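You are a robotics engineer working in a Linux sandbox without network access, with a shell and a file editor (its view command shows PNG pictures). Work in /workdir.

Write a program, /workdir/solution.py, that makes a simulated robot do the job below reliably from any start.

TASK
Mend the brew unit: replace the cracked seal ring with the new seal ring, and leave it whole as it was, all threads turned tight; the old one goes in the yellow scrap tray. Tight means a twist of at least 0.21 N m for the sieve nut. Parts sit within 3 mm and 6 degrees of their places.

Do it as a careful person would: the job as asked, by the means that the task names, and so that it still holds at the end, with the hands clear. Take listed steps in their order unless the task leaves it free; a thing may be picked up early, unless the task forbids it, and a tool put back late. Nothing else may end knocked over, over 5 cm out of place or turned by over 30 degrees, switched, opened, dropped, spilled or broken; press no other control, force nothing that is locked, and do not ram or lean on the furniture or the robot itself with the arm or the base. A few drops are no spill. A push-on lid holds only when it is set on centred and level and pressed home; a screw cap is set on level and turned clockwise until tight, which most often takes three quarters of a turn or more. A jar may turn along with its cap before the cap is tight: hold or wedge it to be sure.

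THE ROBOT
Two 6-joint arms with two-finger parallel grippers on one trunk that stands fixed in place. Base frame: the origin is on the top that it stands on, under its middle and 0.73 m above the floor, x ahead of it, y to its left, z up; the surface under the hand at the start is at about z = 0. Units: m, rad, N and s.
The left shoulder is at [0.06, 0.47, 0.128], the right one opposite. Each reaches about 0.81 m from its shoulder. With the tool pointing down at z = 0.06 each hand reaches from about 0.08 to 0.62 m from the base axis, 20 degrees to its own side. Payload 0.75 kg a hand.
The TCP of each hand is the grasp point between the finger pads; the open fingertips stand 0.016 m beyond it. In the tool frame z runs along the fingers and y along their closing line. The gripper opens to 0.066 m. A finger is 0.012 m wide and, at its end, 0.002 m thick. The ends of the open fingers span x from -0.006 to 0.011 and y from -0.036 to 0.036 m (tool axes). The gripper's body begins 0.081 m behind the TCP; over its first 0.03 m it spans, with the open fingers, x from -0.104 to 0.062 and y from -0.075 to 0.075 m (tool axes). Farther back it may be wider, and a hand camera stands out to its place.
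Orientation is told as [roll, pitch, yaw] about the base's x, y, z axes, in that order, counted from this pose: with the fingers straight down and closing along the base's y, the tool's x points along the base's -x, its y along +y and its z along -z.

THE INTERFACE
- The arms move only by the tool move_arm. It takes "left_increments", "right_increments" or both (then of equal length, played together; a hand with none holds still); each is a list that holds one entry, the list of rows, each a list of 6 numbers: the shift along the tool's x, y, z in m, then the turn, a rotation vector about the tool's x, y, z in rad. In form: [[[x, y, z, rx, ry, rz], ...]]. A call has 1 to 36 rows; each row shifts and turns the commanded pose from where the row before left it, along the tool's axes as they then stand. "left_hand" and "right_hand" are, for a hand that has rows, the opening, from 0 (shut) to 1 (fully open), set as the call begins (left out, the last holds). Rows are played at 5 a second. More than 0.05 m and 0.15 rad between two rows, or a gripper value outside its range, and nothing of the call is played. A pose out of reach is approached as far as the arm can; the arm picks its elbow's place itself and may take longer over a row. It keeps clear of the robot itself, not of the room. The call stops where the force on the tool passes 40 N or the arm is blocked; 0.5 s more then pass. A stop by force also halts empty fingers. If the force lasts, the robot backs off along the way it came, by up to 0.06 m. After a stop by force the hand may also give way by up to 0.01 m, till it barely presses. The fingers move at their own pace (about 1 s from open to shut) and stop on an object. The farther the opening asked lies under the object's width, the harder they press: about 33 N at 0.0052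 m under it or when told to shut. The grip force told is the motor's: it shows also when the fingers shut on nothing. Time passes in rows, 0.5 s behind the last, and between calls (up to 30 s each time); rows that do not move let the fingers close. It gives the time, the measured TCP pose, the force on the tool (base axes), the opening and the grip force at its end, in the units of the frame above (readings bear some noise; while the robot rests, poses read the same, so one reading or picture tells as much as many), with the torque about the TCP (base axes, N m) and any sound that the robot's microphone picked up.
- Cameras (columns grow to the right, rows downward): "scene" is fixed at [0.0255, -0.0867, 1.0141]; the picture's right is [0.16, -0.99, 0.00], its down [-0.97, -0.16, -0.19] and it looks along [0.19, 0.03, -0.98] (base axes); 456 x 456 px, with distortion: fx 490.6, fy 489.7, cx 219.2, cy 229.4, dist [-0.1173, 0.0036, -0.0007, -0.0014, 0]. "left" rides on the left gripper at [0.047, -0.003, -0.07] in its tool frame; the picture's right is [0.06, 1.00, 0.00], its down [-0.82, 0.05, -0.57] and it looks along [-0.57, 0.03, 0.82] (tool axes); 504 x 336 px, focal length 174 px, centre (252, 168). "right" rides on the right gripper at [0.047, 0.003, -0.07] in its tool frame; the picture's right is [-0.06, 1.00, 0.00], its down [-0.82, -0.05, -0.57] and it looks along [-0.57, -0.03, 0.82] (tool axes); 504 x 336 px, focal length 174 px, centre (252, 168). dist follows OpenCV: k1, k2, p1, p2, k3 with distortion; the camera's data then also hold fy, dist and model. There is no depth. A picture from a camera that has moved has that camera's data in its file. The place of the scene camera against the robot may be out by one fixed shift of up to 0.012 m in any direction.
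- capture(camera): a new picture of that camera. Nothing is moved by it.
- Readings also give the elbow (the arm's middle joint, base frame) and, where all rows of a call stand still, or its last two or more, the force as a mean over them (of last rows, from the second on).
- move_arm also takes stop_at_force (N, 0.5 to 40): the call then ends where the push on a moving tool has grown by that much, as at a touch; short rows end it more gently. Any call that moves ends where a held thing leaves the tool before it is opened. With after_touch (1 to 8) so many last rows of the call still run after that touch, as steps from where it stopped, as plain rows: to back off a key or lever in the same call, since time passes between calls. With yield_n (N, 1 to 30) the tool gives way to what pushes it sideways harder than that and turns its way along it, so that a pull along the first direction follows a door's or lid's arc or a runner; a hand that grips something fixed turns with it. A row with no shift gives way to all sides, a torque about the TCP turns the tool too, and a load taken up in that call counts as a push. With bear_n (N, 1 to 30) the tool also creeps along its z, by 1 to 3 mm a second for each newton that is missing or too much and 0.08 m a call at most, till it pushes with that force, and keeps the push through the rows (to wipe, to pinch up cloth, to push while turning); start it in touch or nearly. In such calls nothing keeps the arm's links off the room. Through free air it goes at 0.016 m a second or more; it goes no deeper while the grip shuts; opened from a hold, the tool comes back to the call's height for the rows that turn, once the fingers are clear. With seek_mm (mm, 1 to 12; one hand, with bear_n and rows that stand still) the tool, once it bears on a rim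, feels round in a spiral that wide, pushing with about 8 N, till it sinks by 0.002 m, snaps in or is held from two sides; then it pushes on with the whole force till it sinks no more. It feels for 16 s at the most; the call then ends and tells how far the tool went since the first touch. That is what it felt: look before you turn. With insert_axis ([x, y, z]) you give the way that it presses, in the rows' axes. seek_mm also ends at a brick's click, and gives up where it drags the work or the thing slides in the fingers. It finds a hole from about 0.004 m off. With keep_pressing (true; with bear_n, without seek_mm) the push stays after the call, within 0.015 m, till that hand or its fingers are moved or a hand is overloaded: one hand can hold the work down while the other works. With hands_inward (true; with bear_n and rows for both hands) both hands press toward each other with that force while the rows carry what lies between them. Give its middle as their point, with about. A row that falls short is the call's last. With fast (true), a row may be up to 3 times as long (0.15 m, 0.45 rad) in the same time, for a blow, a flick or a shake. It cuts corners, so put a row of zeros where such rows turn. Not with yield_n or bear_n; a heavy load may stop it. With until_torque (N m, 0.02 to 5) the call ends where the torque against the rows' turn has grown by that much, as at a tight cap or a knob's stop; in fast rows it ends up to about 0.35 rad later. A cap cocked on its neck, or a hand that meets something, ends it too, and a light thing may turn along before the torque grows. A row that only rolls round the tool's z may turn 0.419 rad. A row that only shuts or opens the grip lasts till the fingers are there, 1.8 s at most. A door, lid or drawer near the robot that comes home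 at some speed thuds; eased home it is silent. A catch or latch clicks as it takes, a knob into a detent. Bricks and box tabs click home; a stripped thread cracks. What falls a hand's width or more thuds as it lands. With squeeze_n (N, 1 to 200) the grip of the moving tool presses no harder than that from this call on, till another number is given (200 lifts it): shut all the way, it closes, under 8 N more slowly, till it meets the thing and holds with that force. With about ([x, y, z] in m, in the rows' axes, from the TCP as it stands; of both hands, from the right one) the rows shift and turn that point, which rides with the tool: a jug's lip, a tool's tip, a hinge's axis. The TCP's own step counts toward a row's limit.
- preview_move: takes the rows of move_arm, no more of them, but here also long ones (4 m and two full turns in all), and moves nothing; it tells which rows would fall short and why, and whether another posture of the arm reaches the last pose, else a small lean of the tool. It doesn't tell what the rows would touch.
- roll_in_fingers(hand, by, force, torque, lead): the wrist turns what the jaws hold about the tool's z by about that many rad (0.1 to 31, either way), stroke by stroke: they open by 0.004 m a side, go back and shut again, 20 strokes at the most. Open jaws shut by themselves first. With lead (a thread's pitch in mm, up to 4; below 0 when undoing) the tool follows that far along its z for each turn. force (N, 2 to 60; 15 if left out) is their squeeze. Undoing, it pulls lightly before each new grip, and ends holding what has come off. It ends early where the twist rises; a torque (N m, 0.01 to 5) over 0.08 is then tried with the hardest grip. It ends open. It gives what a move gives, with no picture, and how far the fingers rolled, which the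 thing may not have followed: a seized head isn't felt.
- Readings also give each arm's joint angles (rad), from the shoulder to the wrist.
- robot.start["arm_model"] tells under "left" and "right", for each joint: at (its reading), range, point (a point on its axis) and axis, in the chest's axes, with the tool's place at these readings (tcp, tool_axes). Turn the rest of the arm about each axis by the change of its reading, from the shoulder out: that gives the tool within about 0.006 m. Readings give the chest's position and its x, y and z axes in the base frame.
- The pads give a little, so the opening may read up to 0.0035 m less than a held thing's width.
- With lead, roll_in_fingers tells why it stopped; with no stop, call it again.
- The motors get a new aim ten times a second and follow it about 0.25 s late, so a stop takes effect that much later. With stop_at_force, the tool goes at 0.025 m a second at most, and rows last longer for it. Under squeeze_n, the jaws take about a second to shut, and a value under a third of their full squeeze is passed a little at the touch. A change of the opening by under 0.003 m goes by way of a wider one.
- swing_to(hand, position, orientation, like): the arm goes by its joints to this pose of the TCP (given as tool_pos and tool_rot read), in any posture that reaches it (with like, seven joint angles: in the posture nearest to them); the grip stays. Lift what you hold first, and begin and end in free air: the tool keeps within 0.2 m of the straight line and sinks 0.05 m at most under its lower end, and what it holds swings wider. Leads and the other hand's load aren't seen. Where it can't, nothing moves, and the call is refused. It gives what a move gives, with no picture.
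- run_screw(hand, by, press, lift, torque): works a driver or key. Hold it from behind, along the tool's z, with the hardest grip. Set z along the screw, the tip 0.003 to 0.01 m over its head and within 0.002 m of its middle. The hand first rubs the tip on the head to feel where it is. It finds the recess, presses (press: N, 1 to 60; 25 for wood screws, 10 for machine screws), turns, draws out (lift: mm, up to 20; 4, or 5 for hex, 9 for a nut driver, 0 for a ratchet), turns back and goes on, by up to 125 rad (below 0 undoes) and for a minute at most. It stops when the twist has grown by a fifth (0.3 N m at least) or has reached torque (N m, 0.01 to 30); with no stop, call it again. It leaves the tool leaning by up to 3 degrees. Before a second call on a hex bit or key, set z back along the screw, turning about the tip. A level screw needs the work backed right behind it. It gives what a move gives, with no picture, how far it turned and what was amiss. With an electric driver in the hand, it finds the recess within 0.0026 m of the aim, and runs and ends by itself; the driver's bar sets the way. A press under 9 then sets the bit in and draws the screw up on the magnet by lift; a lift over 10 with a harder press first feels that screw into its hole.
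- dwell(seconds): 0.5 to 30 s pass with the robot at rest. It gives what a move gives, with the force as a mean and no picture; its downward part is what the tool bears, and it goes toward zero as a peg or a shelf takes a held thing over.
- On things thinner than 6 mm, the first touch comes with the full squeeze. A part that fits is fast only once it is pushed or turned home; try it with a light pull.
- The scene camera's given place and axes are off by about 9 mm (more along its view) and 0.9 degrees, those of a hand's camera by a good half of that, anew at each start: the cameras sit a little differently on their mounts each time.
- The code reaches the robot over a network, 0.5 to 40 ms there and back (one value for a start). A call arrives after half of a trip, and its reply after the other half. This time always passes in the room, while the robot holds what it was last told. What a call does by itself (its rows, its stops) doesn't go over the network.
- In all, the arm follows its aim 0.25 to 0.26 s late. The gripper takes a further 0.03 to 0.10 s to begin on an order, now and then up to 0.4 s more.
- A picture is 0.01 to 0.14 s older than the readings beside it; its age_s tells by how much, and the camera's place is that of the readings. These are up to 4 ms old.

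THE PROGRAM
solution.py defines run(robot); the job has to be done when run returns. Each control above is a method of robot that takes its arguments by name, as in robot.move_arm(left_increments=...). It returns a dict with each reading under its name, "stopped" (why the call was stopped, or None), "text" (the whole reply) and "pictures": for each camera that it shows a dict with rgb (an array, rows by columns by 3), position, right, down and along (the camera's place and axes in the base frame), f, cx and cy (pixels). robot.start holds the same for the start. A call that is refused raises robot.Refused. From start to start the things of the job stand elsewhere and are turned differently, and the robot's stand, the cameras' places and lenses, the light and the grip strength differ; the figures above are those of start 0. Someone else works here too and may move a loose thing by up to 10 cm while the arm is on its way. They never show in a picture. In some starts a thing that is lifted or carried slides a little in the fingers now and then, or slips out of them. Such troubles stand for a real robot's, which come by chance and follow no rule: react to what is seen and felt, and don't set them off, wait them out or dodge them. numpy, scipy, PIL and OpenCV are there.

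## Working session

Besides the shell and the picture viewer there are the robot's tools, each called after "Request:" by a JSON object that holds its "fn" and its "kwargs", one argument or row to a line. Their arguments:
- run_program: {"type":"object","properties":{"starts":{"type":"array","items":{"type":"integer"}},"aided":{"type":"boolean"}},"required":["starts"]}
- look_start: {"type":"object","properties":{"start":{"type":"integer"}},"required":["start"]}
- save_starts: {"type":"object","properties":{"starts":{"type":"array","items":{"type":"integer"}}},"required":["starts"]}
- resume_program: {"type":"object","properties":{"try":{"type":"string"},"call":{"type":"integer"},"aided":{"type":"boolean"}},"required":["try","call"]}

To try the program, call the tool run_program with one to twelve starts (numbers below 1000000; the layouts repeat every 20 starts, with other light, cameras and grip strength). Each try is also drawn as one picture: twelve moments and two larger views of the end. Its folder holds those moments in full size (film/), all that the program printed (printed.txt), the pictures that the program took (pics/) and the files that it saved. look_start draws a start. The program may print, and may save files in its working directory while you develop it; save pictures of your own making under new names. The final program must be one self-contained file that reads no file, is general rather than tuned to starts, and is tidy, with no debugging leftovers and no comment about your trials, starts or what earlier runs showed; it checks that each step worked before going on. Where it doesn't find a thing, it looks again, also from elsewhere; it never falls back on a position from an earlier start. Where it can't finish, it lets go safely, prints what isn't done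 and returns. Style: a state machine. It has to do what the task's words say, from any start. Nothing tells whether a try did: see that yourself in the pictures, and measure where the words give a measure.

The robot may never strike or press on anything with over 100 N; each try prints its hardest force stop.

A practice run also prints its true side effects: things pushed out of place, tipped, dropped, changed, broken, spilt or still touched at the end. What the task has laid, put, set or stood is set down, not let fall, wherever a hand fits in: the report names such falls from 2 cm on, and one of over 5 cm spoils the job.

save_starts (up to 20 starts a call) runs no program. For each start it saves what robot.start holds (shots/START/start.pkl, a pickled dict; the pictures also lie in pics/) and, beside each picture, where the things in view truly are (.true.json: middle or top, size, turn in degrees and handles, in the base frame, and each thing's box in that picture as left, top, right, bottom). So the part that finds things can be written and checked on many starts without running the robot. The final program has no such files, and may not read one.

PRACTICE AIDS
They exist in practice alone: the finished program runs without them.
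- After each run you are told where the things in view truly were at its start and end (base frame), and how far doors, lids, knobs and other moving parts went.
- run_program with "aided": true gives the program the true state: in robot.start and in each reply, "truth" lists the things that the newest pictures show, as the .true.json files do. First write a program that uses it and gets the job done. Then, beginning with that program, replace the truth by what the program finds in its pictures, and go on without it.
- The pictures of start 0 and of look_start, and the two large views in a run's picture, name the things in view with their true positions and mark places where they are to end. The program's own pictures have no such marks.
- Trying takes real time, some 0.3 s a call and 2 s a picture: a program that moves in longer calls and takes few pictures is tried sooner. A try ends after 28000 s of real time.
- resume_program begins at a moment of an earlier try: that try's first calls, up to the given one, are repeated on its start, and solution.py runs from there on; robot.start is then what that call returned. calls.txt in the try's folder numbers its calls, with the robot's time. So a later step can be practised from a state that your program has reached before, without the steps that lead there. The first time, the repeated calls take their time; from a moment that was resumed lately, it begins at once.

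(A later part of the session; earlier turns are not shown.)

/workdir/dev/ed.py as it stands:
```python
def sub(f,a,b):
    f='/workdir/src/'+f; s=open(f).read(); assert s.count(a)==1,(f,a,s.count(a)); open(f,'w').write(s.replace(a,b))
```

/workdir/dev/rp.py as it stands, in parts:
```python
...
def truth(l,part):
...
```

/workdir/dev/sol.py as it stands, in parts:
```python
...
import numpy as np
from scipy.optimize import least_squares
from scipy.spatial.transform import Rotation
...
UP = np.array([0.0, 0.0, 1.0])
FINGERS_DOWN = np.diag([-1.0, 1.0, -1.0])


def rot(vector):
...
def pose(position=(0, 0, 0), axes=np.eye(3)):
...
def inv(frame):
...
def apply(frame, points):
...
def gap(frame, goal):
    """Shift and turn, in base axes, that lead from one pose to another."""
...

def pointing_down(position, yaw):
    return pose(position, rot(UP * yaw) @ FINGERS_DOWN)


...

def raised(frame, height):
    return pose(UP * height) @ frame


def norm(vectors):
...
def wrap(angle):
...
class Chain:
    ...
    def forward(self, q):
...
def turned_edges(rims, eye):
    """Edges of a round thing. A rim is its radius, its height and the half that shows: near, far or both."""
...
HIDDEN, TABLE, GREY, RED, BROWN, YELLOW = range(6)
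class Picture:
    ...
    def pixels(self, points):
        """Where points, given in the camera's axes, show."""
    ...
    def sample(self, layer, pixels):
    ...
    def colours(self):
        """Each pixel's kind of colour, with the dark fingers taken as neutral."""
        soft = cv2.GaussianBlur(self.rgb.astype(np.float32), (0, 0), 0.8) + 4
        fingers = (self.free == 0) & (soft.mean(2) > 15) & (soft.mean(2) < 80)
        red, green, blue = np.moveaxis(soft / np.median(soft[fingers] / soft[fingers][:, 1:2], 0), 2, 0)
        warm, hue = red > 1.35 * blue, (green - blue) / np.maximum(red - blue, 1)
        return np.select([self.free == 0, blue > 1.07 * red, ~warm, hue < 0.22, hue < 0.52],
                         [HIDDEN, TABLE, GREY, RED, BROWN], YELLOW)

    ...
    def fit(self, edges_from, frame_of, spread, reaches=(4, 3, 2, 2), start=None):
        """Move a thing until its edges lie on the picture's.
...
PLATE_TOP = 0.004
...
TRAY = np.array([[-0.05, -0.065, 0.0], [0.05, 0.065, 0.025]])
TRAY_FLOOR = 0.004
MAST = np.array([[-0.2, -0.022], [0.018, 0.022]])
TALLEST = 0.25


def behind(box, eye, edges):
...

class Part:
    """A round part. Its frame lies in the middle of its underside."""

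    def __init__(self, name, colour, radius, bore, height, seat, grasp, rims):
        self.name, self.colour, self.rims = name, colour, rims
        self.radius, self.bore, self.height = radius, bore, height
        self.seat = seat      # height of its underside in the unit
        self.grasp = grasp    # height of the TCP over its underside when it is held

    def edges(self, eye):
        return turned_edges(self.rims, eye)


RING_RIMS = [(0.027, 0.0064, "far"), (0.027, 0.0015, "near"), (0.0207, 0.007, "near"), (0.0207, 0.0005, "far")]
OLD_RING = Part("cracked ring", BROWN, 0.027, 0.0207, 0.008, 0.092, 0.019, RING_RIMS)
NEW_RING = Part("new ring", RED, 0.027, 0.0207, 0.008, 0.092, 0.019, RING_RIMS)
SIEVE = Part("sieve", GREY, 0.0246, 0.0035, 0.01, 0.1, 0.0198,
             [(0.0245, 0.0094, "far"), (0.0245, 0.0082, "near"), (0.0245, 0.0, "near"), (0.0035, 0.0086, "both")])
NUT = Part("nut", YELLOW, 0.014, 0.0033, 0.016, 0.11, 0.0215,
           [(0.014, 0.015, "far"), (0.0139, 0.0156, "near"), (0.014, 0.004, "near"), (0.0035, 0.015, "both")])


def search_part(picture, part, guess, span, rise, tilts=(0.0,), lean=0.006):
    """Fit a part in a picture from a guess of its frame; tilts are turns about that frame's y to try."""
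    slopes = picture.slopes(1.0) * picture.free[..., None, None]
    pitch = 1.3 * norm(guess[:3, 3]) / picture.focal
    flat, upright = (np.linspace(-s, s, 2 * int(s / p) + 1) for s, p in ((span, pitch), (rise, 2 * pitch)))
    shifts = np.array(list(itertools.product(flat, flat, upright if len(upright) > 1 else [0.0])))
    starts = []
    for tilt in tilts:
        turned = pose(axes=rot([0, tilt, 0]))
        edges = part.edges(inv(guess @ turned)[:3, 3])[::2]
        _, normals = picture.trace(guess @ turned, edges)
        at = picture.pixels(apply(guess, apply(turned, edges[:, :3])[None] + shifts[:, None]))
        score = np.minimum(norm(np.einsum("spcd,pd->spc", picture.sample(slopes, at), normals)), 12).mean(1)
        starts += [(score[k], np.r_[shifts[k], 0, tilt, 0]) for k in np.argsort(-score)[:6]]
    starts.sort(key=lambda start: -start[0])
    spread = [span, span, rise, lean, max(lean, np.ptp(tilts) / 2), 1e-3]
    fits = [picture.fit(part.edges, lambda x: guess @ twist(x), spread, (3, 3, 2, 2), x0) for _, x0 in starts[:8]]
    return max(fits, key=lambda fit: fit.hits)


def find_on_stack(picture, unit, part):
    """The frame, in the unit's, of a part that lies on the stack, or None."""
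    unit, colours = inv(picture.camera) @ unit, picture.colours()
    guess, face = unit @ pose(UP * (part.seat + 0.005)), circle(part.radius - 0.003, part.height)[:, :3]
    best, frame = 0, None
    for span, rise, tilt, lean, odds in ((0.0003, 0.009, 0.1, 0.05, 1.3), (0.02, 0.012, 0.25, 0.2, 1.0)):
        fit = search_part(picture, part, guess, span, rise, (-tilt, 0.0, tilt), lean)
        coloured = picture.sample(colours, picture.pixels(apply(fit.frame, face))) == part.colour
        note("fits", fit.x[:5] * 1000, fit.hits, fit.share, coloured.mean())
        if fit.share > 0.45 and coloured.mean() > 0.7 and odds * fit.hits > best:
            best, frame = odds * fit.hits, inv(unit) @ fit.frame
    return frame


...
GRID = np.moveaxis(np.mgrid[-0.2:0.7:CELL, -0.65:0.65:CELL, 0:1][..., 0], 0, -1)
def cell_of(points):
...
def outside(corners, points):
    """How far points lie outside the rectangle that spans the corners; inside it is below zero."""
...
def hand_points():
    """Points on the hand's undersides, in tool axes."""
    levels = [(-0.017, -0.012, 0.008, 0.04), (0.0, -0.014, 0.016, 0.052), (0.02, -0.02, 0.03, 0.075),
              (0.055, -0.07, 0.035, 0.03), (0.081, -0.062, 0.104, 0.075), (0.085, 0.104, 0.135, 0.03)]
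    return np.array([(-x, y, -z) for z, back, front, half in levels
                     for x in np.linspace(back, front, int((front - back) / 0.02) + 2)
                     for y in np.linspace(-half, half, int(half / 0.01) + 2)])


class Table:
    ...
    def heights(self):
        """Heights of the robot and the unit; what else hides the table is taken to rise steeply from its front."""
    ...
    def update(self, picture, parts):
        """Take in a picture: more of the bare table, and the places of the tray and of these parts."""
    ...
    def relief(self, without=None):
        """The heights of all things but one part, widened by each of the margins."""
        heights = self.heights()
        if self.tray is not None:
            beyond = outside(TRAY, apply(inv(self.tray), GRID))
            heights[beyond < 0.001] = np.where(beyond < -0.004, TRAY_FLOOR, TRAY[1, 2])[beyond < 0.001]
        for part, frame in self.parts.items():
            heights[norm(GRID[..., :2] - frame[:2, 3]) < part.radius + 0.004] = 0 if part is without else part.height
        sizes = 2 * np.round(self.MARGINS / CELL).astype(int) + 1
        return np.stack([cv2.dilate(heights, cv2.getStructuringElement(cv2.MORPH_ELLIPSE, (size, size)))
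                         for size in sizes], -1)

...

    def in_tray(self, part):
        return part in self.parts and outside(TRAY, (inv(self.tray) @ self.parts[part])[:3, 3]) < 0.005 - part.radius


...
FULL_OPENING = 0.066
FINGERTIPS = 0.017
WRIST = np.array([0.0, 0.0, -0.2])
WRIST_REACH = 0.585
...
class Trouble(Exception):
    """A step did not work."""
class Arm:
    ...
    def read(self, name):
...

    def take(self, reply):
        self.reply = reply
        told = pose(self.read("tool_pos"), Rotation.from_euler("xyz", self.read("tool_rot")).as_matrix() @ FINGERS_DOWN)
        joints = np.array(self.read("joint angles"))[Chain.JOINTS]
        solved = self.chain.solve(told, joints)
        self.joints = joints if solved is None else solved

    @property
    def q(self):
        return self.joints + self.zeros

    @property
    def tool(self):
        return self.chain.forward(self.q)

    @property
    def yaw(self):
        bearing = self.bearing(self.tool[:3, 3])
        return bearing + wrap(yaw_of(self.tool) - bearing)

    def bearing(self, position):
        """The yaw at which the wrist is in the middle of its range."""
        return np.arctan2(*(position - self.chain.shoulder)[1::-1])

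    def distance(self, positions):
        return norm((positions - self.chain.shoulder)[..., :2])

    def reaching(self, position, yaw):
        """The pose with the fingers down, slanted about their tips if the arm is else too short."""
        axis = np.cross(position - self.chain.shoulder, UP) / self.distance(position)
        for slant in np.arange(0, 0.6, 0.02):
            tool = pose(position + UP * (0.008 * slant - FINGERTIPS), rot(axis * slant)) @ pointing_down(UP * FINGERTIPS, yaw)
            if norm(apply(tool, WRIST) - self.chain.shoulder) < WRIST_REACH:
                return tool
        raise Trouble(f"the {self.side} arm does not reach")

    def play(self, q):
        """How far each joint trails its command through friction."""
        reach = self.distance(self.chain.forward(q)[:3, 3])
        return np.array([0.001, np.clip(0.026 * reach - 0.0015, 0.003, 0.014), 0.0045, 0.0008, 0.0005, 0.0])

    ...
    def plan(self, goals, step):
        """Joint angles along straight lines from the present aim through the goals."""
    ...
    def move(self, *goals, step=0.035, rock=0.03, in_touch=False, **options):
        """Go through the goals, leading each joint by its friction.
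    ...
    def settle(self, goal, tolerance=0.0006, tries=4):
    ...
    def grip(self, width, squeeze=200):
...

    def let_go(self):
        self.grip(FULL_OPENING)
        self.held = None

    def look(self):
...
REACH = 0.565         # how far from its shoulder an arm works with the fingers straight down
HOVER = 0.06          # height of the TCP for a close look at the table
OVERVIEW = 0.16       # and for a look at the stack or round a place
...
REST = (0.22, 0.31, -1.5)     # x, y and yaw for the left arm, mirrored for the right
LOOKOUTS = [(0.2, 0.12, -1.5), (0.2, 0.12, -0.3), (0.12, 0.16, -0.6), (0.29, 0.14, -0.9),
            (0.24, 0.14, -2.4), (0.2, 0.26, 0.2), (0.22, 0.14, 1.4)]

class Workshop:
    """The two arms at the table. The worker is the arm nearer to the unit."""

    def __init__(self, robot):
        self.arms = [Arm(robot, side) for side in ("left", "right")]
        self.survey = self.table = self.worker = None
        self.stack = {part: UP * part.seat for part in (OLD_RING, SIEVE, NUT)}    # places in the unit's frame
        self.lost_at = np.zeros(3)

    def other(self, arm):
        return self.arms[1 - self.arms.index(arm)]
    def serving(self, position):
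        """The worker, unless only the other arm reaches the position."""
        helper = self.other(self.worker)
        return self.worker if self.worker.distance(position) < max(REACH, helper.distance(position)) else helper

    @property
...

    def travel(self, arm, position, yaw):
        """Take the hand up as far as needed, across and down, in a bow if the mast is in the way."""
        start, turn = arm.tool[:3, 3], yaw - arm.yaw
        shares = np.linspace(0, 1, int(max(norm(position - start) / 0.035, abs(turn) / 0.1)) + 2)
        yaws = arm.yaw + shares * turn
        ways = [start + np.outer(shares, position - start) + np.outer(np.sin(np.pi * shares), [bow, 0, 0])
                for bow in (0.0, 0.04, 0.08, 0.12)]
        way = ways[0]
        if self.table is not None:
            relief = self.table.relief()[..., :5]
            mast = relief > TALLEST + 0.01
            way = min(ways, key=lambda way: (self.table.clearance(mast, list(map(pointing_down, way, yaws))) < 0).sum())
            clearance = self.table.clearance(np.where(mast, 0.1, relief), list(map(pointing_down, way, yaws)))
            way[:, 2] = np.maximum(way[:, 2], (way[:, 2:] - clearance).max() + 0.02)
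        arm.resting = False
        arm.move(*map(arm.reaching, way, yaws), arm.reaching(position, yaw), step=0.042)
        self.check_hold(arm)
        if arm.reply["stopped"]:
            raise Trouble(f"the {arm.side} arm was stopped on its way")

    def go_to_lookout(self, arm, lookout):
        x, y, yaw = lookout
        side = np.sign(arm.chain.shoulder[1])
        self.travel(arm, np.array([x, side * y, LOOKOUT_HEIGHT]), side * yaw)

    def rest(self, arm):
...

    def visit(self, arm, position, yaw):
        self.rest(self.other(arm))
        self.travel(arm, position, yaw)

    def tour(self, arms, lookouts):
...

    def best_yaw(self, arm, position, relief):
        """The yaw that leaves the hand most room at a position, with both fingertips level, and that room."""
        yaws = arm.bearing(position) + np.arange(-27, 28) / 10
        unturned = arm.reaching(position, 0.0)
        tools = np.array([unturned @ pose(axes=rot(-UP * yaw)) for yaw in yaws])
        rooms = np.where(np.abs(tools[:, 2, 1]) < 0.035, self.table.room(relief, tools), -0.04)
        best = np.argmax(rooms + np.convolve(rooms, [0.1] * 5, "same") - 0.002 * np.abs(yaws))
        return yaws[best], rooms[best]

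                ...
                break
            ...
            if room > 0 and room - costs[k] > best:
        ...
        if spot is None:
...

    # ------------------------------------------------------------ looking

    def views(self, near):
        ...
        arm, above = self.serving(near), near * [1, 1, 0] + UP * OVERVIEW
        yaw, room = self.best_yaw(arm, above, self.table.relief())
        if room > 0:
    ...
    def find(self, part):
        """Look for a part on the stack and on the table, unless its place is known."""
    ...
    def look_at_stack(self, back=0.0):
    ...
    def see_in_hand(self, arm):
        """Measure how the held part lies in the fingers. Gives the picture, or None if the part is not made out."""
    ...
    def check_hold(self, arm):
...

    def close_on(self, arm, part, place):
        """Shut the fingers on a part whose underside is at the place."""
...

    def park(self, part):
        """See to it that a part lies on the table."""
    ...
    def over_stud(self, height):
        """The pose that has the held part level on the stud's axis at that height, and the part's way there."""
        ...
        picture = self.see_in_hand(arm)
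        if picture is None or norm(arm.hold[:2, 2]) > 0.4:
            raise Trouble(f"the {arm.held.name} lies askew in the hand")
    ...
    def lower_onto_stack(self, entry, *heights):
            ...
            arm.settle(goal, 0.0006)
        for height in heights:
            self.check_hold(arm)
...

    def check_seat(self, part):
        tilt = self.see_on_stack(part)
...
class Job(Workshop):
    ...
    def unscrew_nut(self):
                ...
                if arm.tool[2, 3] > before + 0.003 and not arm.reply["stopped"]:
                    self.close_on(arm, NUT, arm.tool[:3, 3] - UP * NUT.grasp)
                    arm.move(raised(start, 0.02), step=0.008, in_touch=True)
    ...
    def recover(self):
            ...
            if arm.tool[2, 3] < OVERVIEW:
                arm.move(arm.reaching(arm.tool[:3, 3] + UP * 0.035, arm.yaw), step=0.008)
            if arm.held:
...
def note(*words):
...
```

```bash
cd /workdir/dev && cat >> ed.py <<'E'
def span(f,a,b,new):
    f='/workdir/src/'+f; s=open(f).read(); assert s.count(a)==1,(f,a,s.count(a)); i=s.index(a); k=s.index(b,i+1); open(f,'w').write(s[:i]+new+s[k:])
E
python3 - <<'E'
from ed import *
sub('a_geom.py',"""FINGERS_DOWN = np.diag([-1.0, 1.0, -1.0])
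""","""FINGERS_DOWN = np.diag([-1.0, 1.0, -1.0])
PINCH = np.array([0.002, 0.0, 0.012])     # where the fingertips hold a part, in tool axes
""")
span('a_geom.py',"def pointing_down","def raised",'''def pointing(position, yaw, pitch=0.0):
    """The tool's pose with the fingers down, then pitched about the pinch; above zero its back goes forward."""
    return pose(position, rot(UP * yaw) @ FINGERS_DOWN) @ pose(PINCH, rot([0, pitch, 0])) @ pose(-PINCH)


def dip(pitch):
    """How much lower the fingertips' corner comes at a pitch."""
    return 0.005 * (np.cos(pitch) - 1) + 0.006 * abs(np.sin(pitch))


def pitch_of(up):
    """The pitch at which a direction, given in tool axes, points up."""
    return np.arctan2(up[0], -up[2])


''')
span('d_arm.py',"    @property\n    def yaw","    def bearing",'''    @property
    def yaw(self):
        tool = self.tool
        bearing = self.bearing(tool[:3, 3])
        return bearing + wrap(np.arctan2(-tool[0, 1], tool[1, 1]) - bearing)

    @property
    def pitch(self):
        return pitch_of(self.tool[2, :3])

    @property
    def position(self):
        """Where the TCP would be at no pitch."""
        return apply(self.tool, PINCH) - rot(UP * self.yaw) @ FINGERS_DOWN @ PINCH

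    @property
    def upright(self):
        """The pitch at which the held part is the right way up."""
        return wrap(pitch_of(self.hold[:3, 2]) - 0.7) + 0.7

''')
span('d_arm.py',"    def reaching","    def play",'''    def reaches(self, tools):
        return norm(tools[..., :3, :3] @ WRIST + tools[..., :3, 3] - self.chain.shoulder) < WRIST_REACH

    def reaching(self, position, yaw, pitch=0.0):
        """That pose, slanted outward if the arm is else too short."""
        axis = np.cross(position - self.chain.shoulder, UP) / self.distance(position)
        for slant in np.arange(0, 0.8, 0.02):
            tool = pose(position, rot(axis * slant)) @ pointing(0 * UP, yaw, pitch)
            if self.reaches(tool):
                return tool
        raise Trouble(f"the {self.side} arm does not reach")

''')
sub('d_arm.py',"FINGERTIPS = 0.017\n","")
sub('d_arm.py',"""    def let_go(self):
        self.grip(FULL_OPENING)
""","""    def let_go(self, width=FULL_OPENING):
        self.grip(width)
""")
sub('b_edges.py',"blue > 1.07 * red","blue > 1.11 * red")
sub('c_things.py',"""        coloured = picture.sample(colours, picture.pixels(apply(fit.frame, face))) == part.colour
""","""        coloured = np.maximum(picture.sample(colours, picture.pixels(apply(fit.frame, face))), GREY) == part.colour
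""")
span('c_things.py',"class Part:","def search_part",'''class Part:
    """A round part. Its frame lies in the middle of its underside."""

    def __init__(self, name, colour, radius, bore, height, waist, seat, rims):
        self.name, self.colour, self.rims = name, colour, rims
        self.radius, self.bore, self.height = radius, bore, height
        self.waist = waist    # height of the middle of its outer side
        self.seat = seat      # height of its underside in the unit
        self.grasp = max(LOWEST_GRASP, waist + PINCH[2])

    def edges(self, eye):
        return turned_edges(self.rims, eye)

    def middle(self, frame):
        return apply(frame, UP * self.waist)

    def foot(self, frame):
        """The point under its middle at the height of its lowest edge."""
        z = min(frame[2, 3], apply(frame, UP * self.height)[2]) - self.radius * norm(frame[:2, 2])
        return np.r_[self.middle(frame)[:2], z]

    def grasp_position(self, frame, yaw, pitch):
        position = self.middle(frame) - rot(UP * yaw) @ FINGERS_DOWN @ PINCH
        return np.r_[position[:2], max(position[2], self.foot(frame)[2] + LOWEST_GRASP + dip(pitch))]


RING_RIMS = [(0.027, 0.0064, "far"), (0.027, 0.0015, "near"), (0.0207, 0.007, "near"), (0.0207, 0.0005, "far")]
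OLD_RING = Part("cracked ring", BROWN, 0.027, 0.0207, 0.008, 0.004, 0.092, RING_RIMS)
NEW_RING = Part("new ring", RED, 0.027, 0.0207, 0.008, 0.004, 0.092, RING_RIMS)
SIEVE = Part("sieve", GREY, 0.0246, 0.0035, 0.01, 0.005, 0.1,
             [(0.0245, 0.0094, "far"), (0.0245, 0.0082, "near"), (0.0245, 0.0, "near"), (0.0035, 0.0086, "both")])
NUT = Part("nut", YELLOW, 0.014, 0.0033, 0.016, 0.0095, 0.11,
           [(0.014, 0.015, "far"), (0.0139, 0.0156, "near"), (0.014, 0.004, "near"), (0.0035, 0.015, "both")])


''')
sub('c_things.py',"TALLEST = 0.25\n","TALLEST = 0.25\nLOWEST_GRASP = 0.0193     # height of the TCP that keeps the fingertips just clear\n")
sub('c_things.py',"(0.081, -0.062, 0.104, 0.075), (0.085, 0.104, 0.135, 0.03)]","(0.081, -0.062, 0.104, 0.075), (0.11, 0.104, 0.135, 0.03),\n              (0.15, -0.045, 0.11, 0.045), (0.22, -0.045, 0.045, 0.045)]")
sub('c_things.py',"levels = [(-0.017, -0.012, 0.008, 0.04), (0.0, -0.014, 0.016, 0.052), (0.02, -0.02, 0.03, 0.075),","levels = [(-0.017, -0.009, 0.003, 0.038), (0.0, -0.013, 0.008, 0.052), (0.02, -0.018, 0.018, 0.075),")
sub('c_things.py',"""            heights[norm(GRID[..., :2] - frame[:2, 3]) < part.radius + 0.004] = 0 if part is without else part.height
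""","""            under = norm((GRID - part.middle(frame))[..., :2]) < part.radius + 0.003
            heights[under] = 0 if part is without else part.height + 2 * part.radius * norm(frame[:2, 2])
""")
J='e_job.py'
s=open('/workdir/src/'+J).read().replace('pointing_down(','pointing('); open('/workdir/src/'+J,'w').write(s)
sub(J,"""

class Workshop:""","""TURNS = np.arange(-27, 28) / 10     # yaws from an arm's bearing
TURNED = np.array([pose(axes=rot(UP * turn)) for turn in TURNS])
PITCHES = np.array(sorted(np.arange(-6, 7) / 10, key=abs))
SWING = np.pi / 4     # how far the hand may pitch with its fingertips at the table


class Workshop:""")
sub(J,"""        return self.worker if self.worker.distance(position) < max(REACH, helper.distance(position)) else helper
""","""        reach = REACH if position[0] > self.worker.chain.shoulder[0] else 0.0
        return self.worker if self.worker.distance(position) < max(reach, helper.distance(position)) else helper
""")
span(J,"    def travel","    def go_to_lookout",'''    def travel(self, arm, position, yaw, pitch=0.0):
        """Take the hand over what is in the way, in a bow round the mast. What it holds is carried low."""
        start = arm.position
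        count = int(max(norm(position - start) / 0.03, abs(yaw - arm.yaw) / 0.1, abs(pitch - arm.pitch) / 0.1)) + 2
        line, yaws, pitches = (np.linspace(*ends, count) for ends in ((start, position), (arm.yaw, yaw), (arm.pitch, pitch)))
        way = line
        if self.table is not None:
            if arm.held:
                line[1:-1, 2] = line[:, 2].min()
            relief = self.table.relief()[..., :5]
            mast = relief > TALLEST + 0.01

            def clearance(heights, way):
                return self.table.clearance(heights, list(map(pointing, way, yaws, pitches)))

            way = min((line + np.outer(np.sin(np.linspace(0, np.pi, count)), [bow, 0, 0]) for bow in (0, 0.04, 0.08, 0.12)),
                      key=lambda way: (clearance(mast, way) < 0).sum())
            needed = maximum_filter1d(way[:, 2] + np.maximum(0.02 - clearance(relief * ~mast, way).min(1), 0), 3)
            way[:, 2] = np.minimum(np.maximum.accumulate(needed), np.maximum.accumulate(needed[::-1])[::-1])
        arm.resting = False
        arm.move(*map(arm.reaching, way, yaws, pitches), arm.reaching(position, yaw, pitch), step=0.042)
        self.check_hold(arm)
        if arm.reply["stopped"]:
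            raise Trouble(f"the {arm.side} arm was stopped on its way")

''')
sub('a_geom.py',"from scipy.optimize","from scipy.ndimage import maximum_filter1d\nfrom scipy.optimize")
sub(J,"""    def visit(self, arm, position, yaw):
        self.rest(self.other(arm))
        self.travel(arm, position, yaw)
""","""    def visit(self, arm, position, yaw, pitch=0.0):
        self.rest(self.other(arm))
        self.travel(arm, position, yaw, pitch)
""")
span(J,"    def best_yaw","    # ------------------------------------------------------------ looking",'''    def rooms(self, arm, position, relief, pitch):
        """How much room the hand has at a position, for each of the turns."""
        tools = pose(position + UP * dip(pitch), rot(UP * arm.bearing(position))) @ TURNED @ pointing(0 * UP, 0, pitch)
        wrist_straight = (pitch < -0.65) & (np.abs(TURNS) < 0.7)
        usable = arm.reaches(tools) & (np.abs(TURNS) < 2.75 - abs(pitch)) & ~wrist_straight
        return np.where(usable, self.table.room(relief, tools), -0.04)

    def best_attitude(self, arm, position, relief, pitches=(0.0,), axis=UP):
        """The yaw, and the first of the pitches, that leave the hand room at a position; and that room.

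        The fingers close square to the axis.
        """
        yaws, best = arm.bearing(position) + TURNS, None
        square = np.abs(np.cos(yaws) * axis[1] - np.sin(yaws) * axis[0]) < 0.06
        for pitch in pitches:
            rooms = np.where(square, self.rooms(arm, position, relief, pitch), -0.04)
            k = np.argmax(rooms + np.convolve(rooms, [0.1] * 5, "same") - 0.003 * np.abs(yaws - self.stack_yaw))
            if best is None or rooms[k] > best[2]:
                best = yaws[k], pitch, rooms[k]
            if best[2] >= 0.005:
                break
        return best

    def free_spot(self, part, arms, wish, room_at):
        """A place on the table, near the wish, where room_at(arm, position, relief) gives these arms room."""
        relief = self.table.relief()
        spots = GRID[::6, ::6].reshape(-1, 3)
        spots = spots[(relief[cell_of(spots)][:, -1] == 0) & (spots[:, 0] > self.worker.chain.shoulder[0])]
        distances = np.array([arm.distance(spots) for arm in arms])
        costs = 0.08 * norm(spots - wish) + 0.3 * np.maximum(distances.max(0) - REACH, 0)
        costs[(distances.min(0) < 0.22) | (distances.max(0) > REACH + 0.03)] = np.inf
        plenty, best, spot = 0.03, -np.inf, None
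        for k in np.argsort(costs):
            if plenty - costs[k] <= best:
                break
            room = min(plenty, *(room_at(arm, spots[k] + UP * part.grasp, relief) for arm in arms))
            if room > 0 and room - costs[k] > best:
                best, spot = room - costs[k], spots[k]
        if spot is None:
            raise Trouble(f"there is no room for the {part.name}")
        return spot

    def room_to_lay(self, arm, position, relief):
        return self.best_attitude(arm, position, relief, (arm.upright if arm.held else 0.0) + PITCHES[:5])[2]

    def rooms_to_swing(self, arm, position, relief):
        return np.min([self.rooms(arm, position, relief, pitch) for pitch in (-SWING, 0.0, SWING)], 0)

    def beside_unit(self, arm):
        return self.stud + (arm.chain.shoulder - self.stud) * [1, 1, 0] * 0.15 / arm.distance(self.stud)

''')
sub(J,"yaw, room = self.best_yaw(arm, above, self.table.relief())","yaw, _, room = self.best_attitude(arm, above, self.table.relief())")
span(J,"    def close_on","    def park(self",'''    def close_on(self, arm, part, frame):
        """Shut the fingers on a part that lies in this frame."""
        arm.grip(0)
        tilt = arm.pitch - pitch_of(frame[:3, 2] @ arm.tool[:3, :3])
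        lying = pose(part.middle(frame), rot(UP * arm.yaw) @ rot([0, tilt, 0])) @ pose(-UP * part.waist)
        arm.held, arm.hold = part, inv(arm.tool) @ lying
        arm.hold[1, 3] = 0
        self.table.parts.pop(part, None)
        self.stack.pop(part, None)
        self.check_hold(arm)

    def take_hold(self, arm, part, frame, yaw, pitch):
        """With the fingers about a part, take it and lift it."""
        position = part.grasp_position(frame, yaw, pitch)
        if not arm.reply["stopped"]:
            arm.settle(pointing(position, yaw, pitch), 0.001, tries=3)
        note("grasp", part.name, (arm.position - position) * 1000)
        if norm(arm.position - position) > 0.003:
            raise Trouble(f"the fingers do not get down beside the {part.name}")
        self.close_on(arm, part, frame)
        arm.move(arm.reaching(position + UP * 0.03, yaw, pitch), step=0.008, in_touch=True)
        self.check_hold(arm)

    def grasp(self, arm, part, frame, yaw, pitch=0.0):
        goal = pointing(part.grasp_position(frame, yaw, pitch), yaw, pitch)
        arm.move(raised(goal, 0.014))
        arm.settle(raised(goal, 0.014), 0.002)
        arm.move(goal, step=0.005)
        self.take_hold(arm, part, frame, yaw, pitch)

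    def plan_grasp(self, wanted, part):
        """The arm, yaw, pitch and room for taking a part from the table; the wanted arm if it does so with ease."""
        frame, relief, plans = self.table.parts[part], self.table.relief(without=part), []
        position = part.grasp_position(frame, 0.0, 0.0) + UP * (self.table.floor(part) - part.foot(frame)[2])
        for arm in (wanted, self.other(wanted)):
            if arm is self.serving(position) or position[0] > arm.chain.shoulder[0]:
                plans.append((arm, *self.best_attitude(arm, position, relief, PITCHES, frame[:3, 2])))
        return max(plans, key=lambda plan: min(plan[3], 0.005) - 0.01 * max(abs(plan[2]), 0.2))

    def pick_up(self, wanted, part):
        """Look closely at a part on the table and take it, unless it does not lie as it was thought to."""
        before = self.table.parts[part]
        place = self.lost_at = part.middle(before) * [1, 1, 0]
        arm, yaw, pitch, room = self.plan_grasp(wanted, part)
        note("pick", part.name, arm.side, place * 1000, before[:3, 2], yaw, pitch, room)
        if room < 0:
            del self.table.parts[part]
            raise Trouble(f"there is no room for the fingers at the {part.name}")
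        self.visit(arm, place + UP * HOVER, yaw, pitch)
        del self.table.parts[part]
        self.table.update(arm.look(), [part])
        frame = self.table.parts.get(part)
        if frame is None:
            self.table.refuted.append(place)
        elif norm((part.middle(frame) - place)[:2]) < min(room + 0.003, 0.02) and abs(frame[:3, 2] @ arm.tool[:3, 1]) < 0.15:
            self.table.refuted = []
            self.grasp(arm, part, frame, yaw, pitch)

    def take_off(self, part):
        _, unit = self.look_at_stack()
        self.grasp(self.worker, part, unit @ pose(self.stack[part]), self.stack_yaw)

    def set_down(self, arm, place, yaw, pitch):
        """Lower the held part till it stands at the place and loosen the fingers. Gives the part's frame."""
        part = arm.held
        goal = pointing(place + UP * (LOWEST_GRASP + dip(pitch)), yaw, pitch)
        goal[:3, 3] += np.maximum(place + UP * 0.0007 - part.foot(goal @ arm.hold), [-1, -1, 0])
        for height, step in ((0.008, 0.015), (0.0, 0.004)):
            arm.move(raised(goal, height), step=step)
            self.check_hold(arm)
        note("set", gap(goal, arm.tool) * 1000, arm.read("force"))
        lying = arm.tool @ arm.hold
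        arm.let_go(2 * part.radius + 0.007)
        self.lost_at = place
        return raised(lying, place[2] - part.foot(lying)[2])

    def lay_down(self, arm, place):
        """Lay the held part at the place, the right way up, and see where it lies."""
        part = arm.held
        yaw, pitch, room = self.best_attitude(arm, place + UP * part.grasp, self.table.relief(), arm.upright + PITCHES[:7])
        note("lay", part.name, place * 1000, yaw, pitch, room)
        if room < 0:
            raise Trouble(f"there is no room to lay down the {part.name}")
        self.visit(arm, place + UP * HOVER, yaw, pitch)
        self.see_in_hand(arm)
        self.set_down(arm, place, yaw, pitch)
        arm.move(arm.reaching(place + UP * HOVER, yaw, pitch), step=0.015, in_touch=True)
        arm.let_go()
        self.table.update(arm.look(), [part])

    def turn_over(self, arm):
        """Right the held part by quarter turns: stand it on the table, swing the hand and take a new hold."""
        part = arm.held
        spot = self.free_spot(part, [arm], self.beside_unit(arm), lambda *at: self.rooms_to_swing(*at).max())
        rooms = self.rooms_to_swing(arm, spot + UP * part.grasp, self.table.relief())
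        yaw = arm.bearing(spot) + TURNS[np.argmax(rooms + np.convolve(rooms, [0.1] * 5, "same"))]
        while abs(arm.upright) > SWING + 0.2:
            sense = np.sign(arm.upright)
            standing = sense * ((abs(arm.upright) + SWING - 0.15) % (np.pi / 2) - SWING + 0.15)
            note("turn", part.name, spot * 1000, yaw, arm.upright, standing)
            self.visit(arm, spot + UP * HOVER, yaw, standing)
            frame = self.set_down(arm, spot, yaw, standing)
            arm.let_go(2 * part.radius + 0.012)
            arm.move(*(pointing(part.grasp_position(frame, yaw, pitch) + UP * 0.002, yaw, pitch)
                       for pitch in np.linspace(standing, -sense * SWING, 18)))
            self.take_hold(arm, part, frame, yaw, -sense * SWING)

    def lay_aside(self, arm):
        if abs(arm.upright) > SWING + 0.2:
            self.turn_over(arm)
        self.lay_down(arm, self.free_spot(arm.held, [arm], self.beside_unit(arm), self.room_to_lay))

    def fetch(self, arm, part):
        """Get a part squarely into this hand from wherever it is, by way of the other hand if need be."""
        other = self.other(arm)
        for _ in range(12):
            self.find(part)
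            if arm.held is part:
                if abs(arm.upright) < (0.05 if part is NUT else 0.25):
                    return
                self.lay_aside(arm)
            elif other.held is part:
                if abs(other.upright) > SWING + 0.2:
                    self.turn_over(other)
                between = (arm.chain.shoulder + other.chain.shoulder) / 2 * [1, 1, 0] + [0.1, 0, 0]
                self.lay_down(other, self.free_spot(part, self.arms, between, self.room_to_lay))
            elif part in self.stack:
                self.take_off(part)
            else:
                self.pick_up(arm, part)
        raise Trouble(f"the {part.name} could not be picked up")

''')
sub('c_things.py',"""    def in_tray(self""",'''    def floor(self, part):
        """The height of what a part lies on."""
        return TRAY_FLOOR if self.in_tray(part) else min(self.fixed[cell_of(part.middle(self.parts[part]))], PLATE_TOP)

    def in_tray(self''')
sub('c_things.py',"""        return part in self.parts and outside(TRAY, (inv(self.tray) @ self.parts[part])[:3, 3]) < 0.005 - part.radius
""","""        if self.tray is None or part not in self.parts:
            return False
        return outside(TRAY, part.middle(inv(self.tray) @ self.parts[part])) < 0.005 - part.radius
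""")
span(J,"        for height in heights:","    def check_seat",'''        level = entry
        for height in heights:
            for _ in range(4):
                self.check_hold(arm)
                arm.move(raised(goal, height - level), step=0.002)
                (goal, error), level = self.over_stud(height), height
                if error[2] > -0.003 or norm(error[:2]) > 0.003:
                    break
                arm.move(raised(goal, -error[2] - 0.001))
            if norm(error[:2]) > 0.003 or error[2] < -0.004 or norm(error[3:5]) > 0.2:
                raise Trouble(f"the {part.name} does not go on")

''')
sub(J,"if picture is None or norm(arm.hold[:2, 2]) > 0.4:","if picture is None or abs(arm.upright) > (0.13 if arm.held is NUT else 0.4):")
sub(J,"self.close_on(arm, NUT, arm.tool[:3, 3] - UP * NUT.grasp)","self.close_on(arm, NUT, pose(arm.position - UP * NUT.grasp))")
sub(J,"arm.move(arm.reaching(arm.tool[:3, 3] + UP * 0.035, arm.yaw), step=0.008)","arm.move(arm.reaching(arm.position + UP * 0.035, arm.yaw, arm.pitch), step=0.008)")
E
python3 build.py; ls ../runs/031_start9/ | grep state | tr '\n' ' '; grep STATE ../runs/031_start9/notes.txt | head -7 | cut -c1-50
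cat > ../solution.py <<'E'
import sys; sys.path.insert(0,'/workdir/dev')
import drv
from sol import *
def fn(j,R,note):
    arm=j.worker
    def looks(part,tag):
        R.tag=tag; c=j.lost_at.copy(); b=arm.bearing(c)
        for z,y in ((HOVER,-1.5),(HOVER,-.7),(HOVER,0),(HOVER,.8),(OVERVIEW,0)):
            j.visit(arm,c+UP*z,b+y); arm.look()
        for l in LOOKOUTS[5:6]+[REST]: j.go_to_lookout(arm,l); arm.look()
        note('LOOKS',tag,c*1000); print(tag,R.truth({'nut':'sieve nut','sieve':'shower sieve'}[part.name]))
    for part in (NUT,SIEVE):
        j.fetch(arm,part)
        arm.hold=arm.hold@pose(UP*(part.height if part is SIEVE else .016),rot([0,np.pi,0]))
        j.lay_aside(arm); looks(part,'flipped '+part.name)
        j.table.parts[part]=pose(j.lost_at)
    note('STATE','start_nut')
def run(robot): drv.run(robot,resume='/workdir/runs/031_start9/state_'+STATE+'.pkl',fn=fn)
E
n=$(grep "STATE scrap" ../runs/031_start9/notes.txt | head -1 | cut -d' ' -f1 | tr -d c); echo "STATE='$n'" >> ../solution.py; echo $n
```

```text
state_0.pkl state_128.pkl state_13.pkl state_151.pkl state_181.pkl state_185.pkl state_19.pkl state_224.pkl state_228.pkl state_268.pkl state_272.pkl state_312.pkl state_316.pkl state_356.pkl state_360.pkl state_400.pkl state_404.pkl state_444.pkl state_448.pkl state_488.pkl state_492.pkl state_68.pkl state_76.pkl state_92.pkl c0 p-1 t0 STATE find_unit 
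c13 p5 t29 STATE measure_unit | new(123, -57, 4, 0
c19 p8 t38 STATE map_table 
c19 p8 t38 STATE unscrew_nut 
c68 p10 t136 STATE park_nut 
c76 p12 t156 STATE park_sieve | nut(142, 265, 8, 0
c92 p15 t186 STATE scrap_old_ring | sieve(199, 296
92
```

Request:
{"fn": "resume_program", "kwargs": {
  "try": "runs/031_start9",
  "call": 92,
  "aided": true
}}

```text
start 9: the program ran to its end; ended at 297 s after 58 calls; force stops 1, the hardest at 55 N; side effects: none; picture: runs/032_start9/film.png
truly, at the start (base frame, m): new seal ring middle [0.123, -0.057, 0.004], turned 64.0 degrees; shower sieve middle [0.21, 0.14, 0.105], turned -90.0 degrees; sieve nut middle [0.21, 0.14, 0.118], turned -90.0 degrees; cracked seal ring middle [0.21, 0.14, 0.096], turned -90.0 degrees; yellow scrap tray top [0.324, -0.118, 0.004], turned -5.0 degrees; leaflet middle [0.447, 0.175, 0.133], turned -90.0 degrees; scrap tray middle [0.324, -0.118, 0.013], turned -5.0 degrees; notepad middle [0.47, 0.57, 0.004], turned -83.0 degrees
truly, at the end (base frame, m): new seal ring middle [0.123, -0.057, 0.004], turned 64.0 degrees; shower sieve middle [0.199, 0.296, 0.005], turned -62.0 degrees; sieve nut middle [0.124, 0.25, 0.008], turned -125.0 degrees; cracked seal ring middle [0.21, 0.14, 0.096], turned -90.0 degrees; yellow scrap tray top [0.324, -0.118, 0.004], turned -5.0 degrees; leaflet middle [0.447, 0.175, 0.133], turned -90.0 degrees; scrap tray middle [0.324, -0.118, 0.013], turned -5.0 degrees; notepad middle [0.47, 0.57, 0.004], turned -83.0 degrees
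flipped nut {'name': 'sieve nut', 'centre': [0.124, 0.25, 0.008], 'size': [0.028, 0.027, 0.016], 'yaw': -125.0, 'tilt': 180, 'foot_top_z': [0.0, 0.016]}
EXC Trouble('the fingers do not get down beside the sieve')
```

```bash
cd /workdir; grep -v '^  ' runs/032_start9/notes.txt | sed 's/ \+/ /g' | cut -c1-130
```

```text
c0 p-1 t186 pick nut left [146.4 264. 0. ] [ 0. -0. 1.] 1.13 0.0 0.01 
c6 p0 t195 grasp nut [-0.8 0.3 -0.1] | new(123, -57, 4, 0) sieve(199, 296, 5, 0) nut(142, 265, 8, 0) old(210, 140, 96, 0) tray(324
c8 p0 t198 turn nut [ 70. 250. 0.] -2.42 3.14 0.0 
c12 p0 t211 set [-0.9 0.2 -1.3 7.2 -0.9 6.3] [0.5, -5.1, -0.5] 
c18 p0 t222 grasp nut [ 0.4 -0.5 -0.2] 
c20 p0 t225 turn nut [ 70. 250. 0.] -2.42 2.35 0.78 
c23 p0 t233 set [-0. -0.1 1.1 -5.5 4.3 -0.1] [-1.6, -2.6, 2.6] 
c27 p0 t241 grasp nut [-0.5 -0.5 0.6] 
c29 p0 t244 lay nut [130. 250. 0.] -2.96 0.79 0.03 
c31 p1 t249 held nut [-1.2 0. -6.2] 41 0.69 [ -0.9 0.1 -6. -0. -25.6] 44 | nut(130, 250, 48, 179)
c33 p1 t252 set [-0.2 -0.7 0.2 0.2 1.8 -2.8] [-1.4, -1.5, 2.5] 
c51 p9 t283 LOOKS flipped nut [130. 250. 0.] | nut(124, 250, 8, 180)
c51 p9 t283 pick sieve left [203.9 296.6 0. ] [-0. 0. 1.] 1.13 0.0 0.04 
c58 p10 t297 grasp sieve [ 2. -1.4 2.9] 
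c58 p10 t297 EXC fn(j,R,note)
sol.Trouble: the fingers do not get down beside the sieve
 
```

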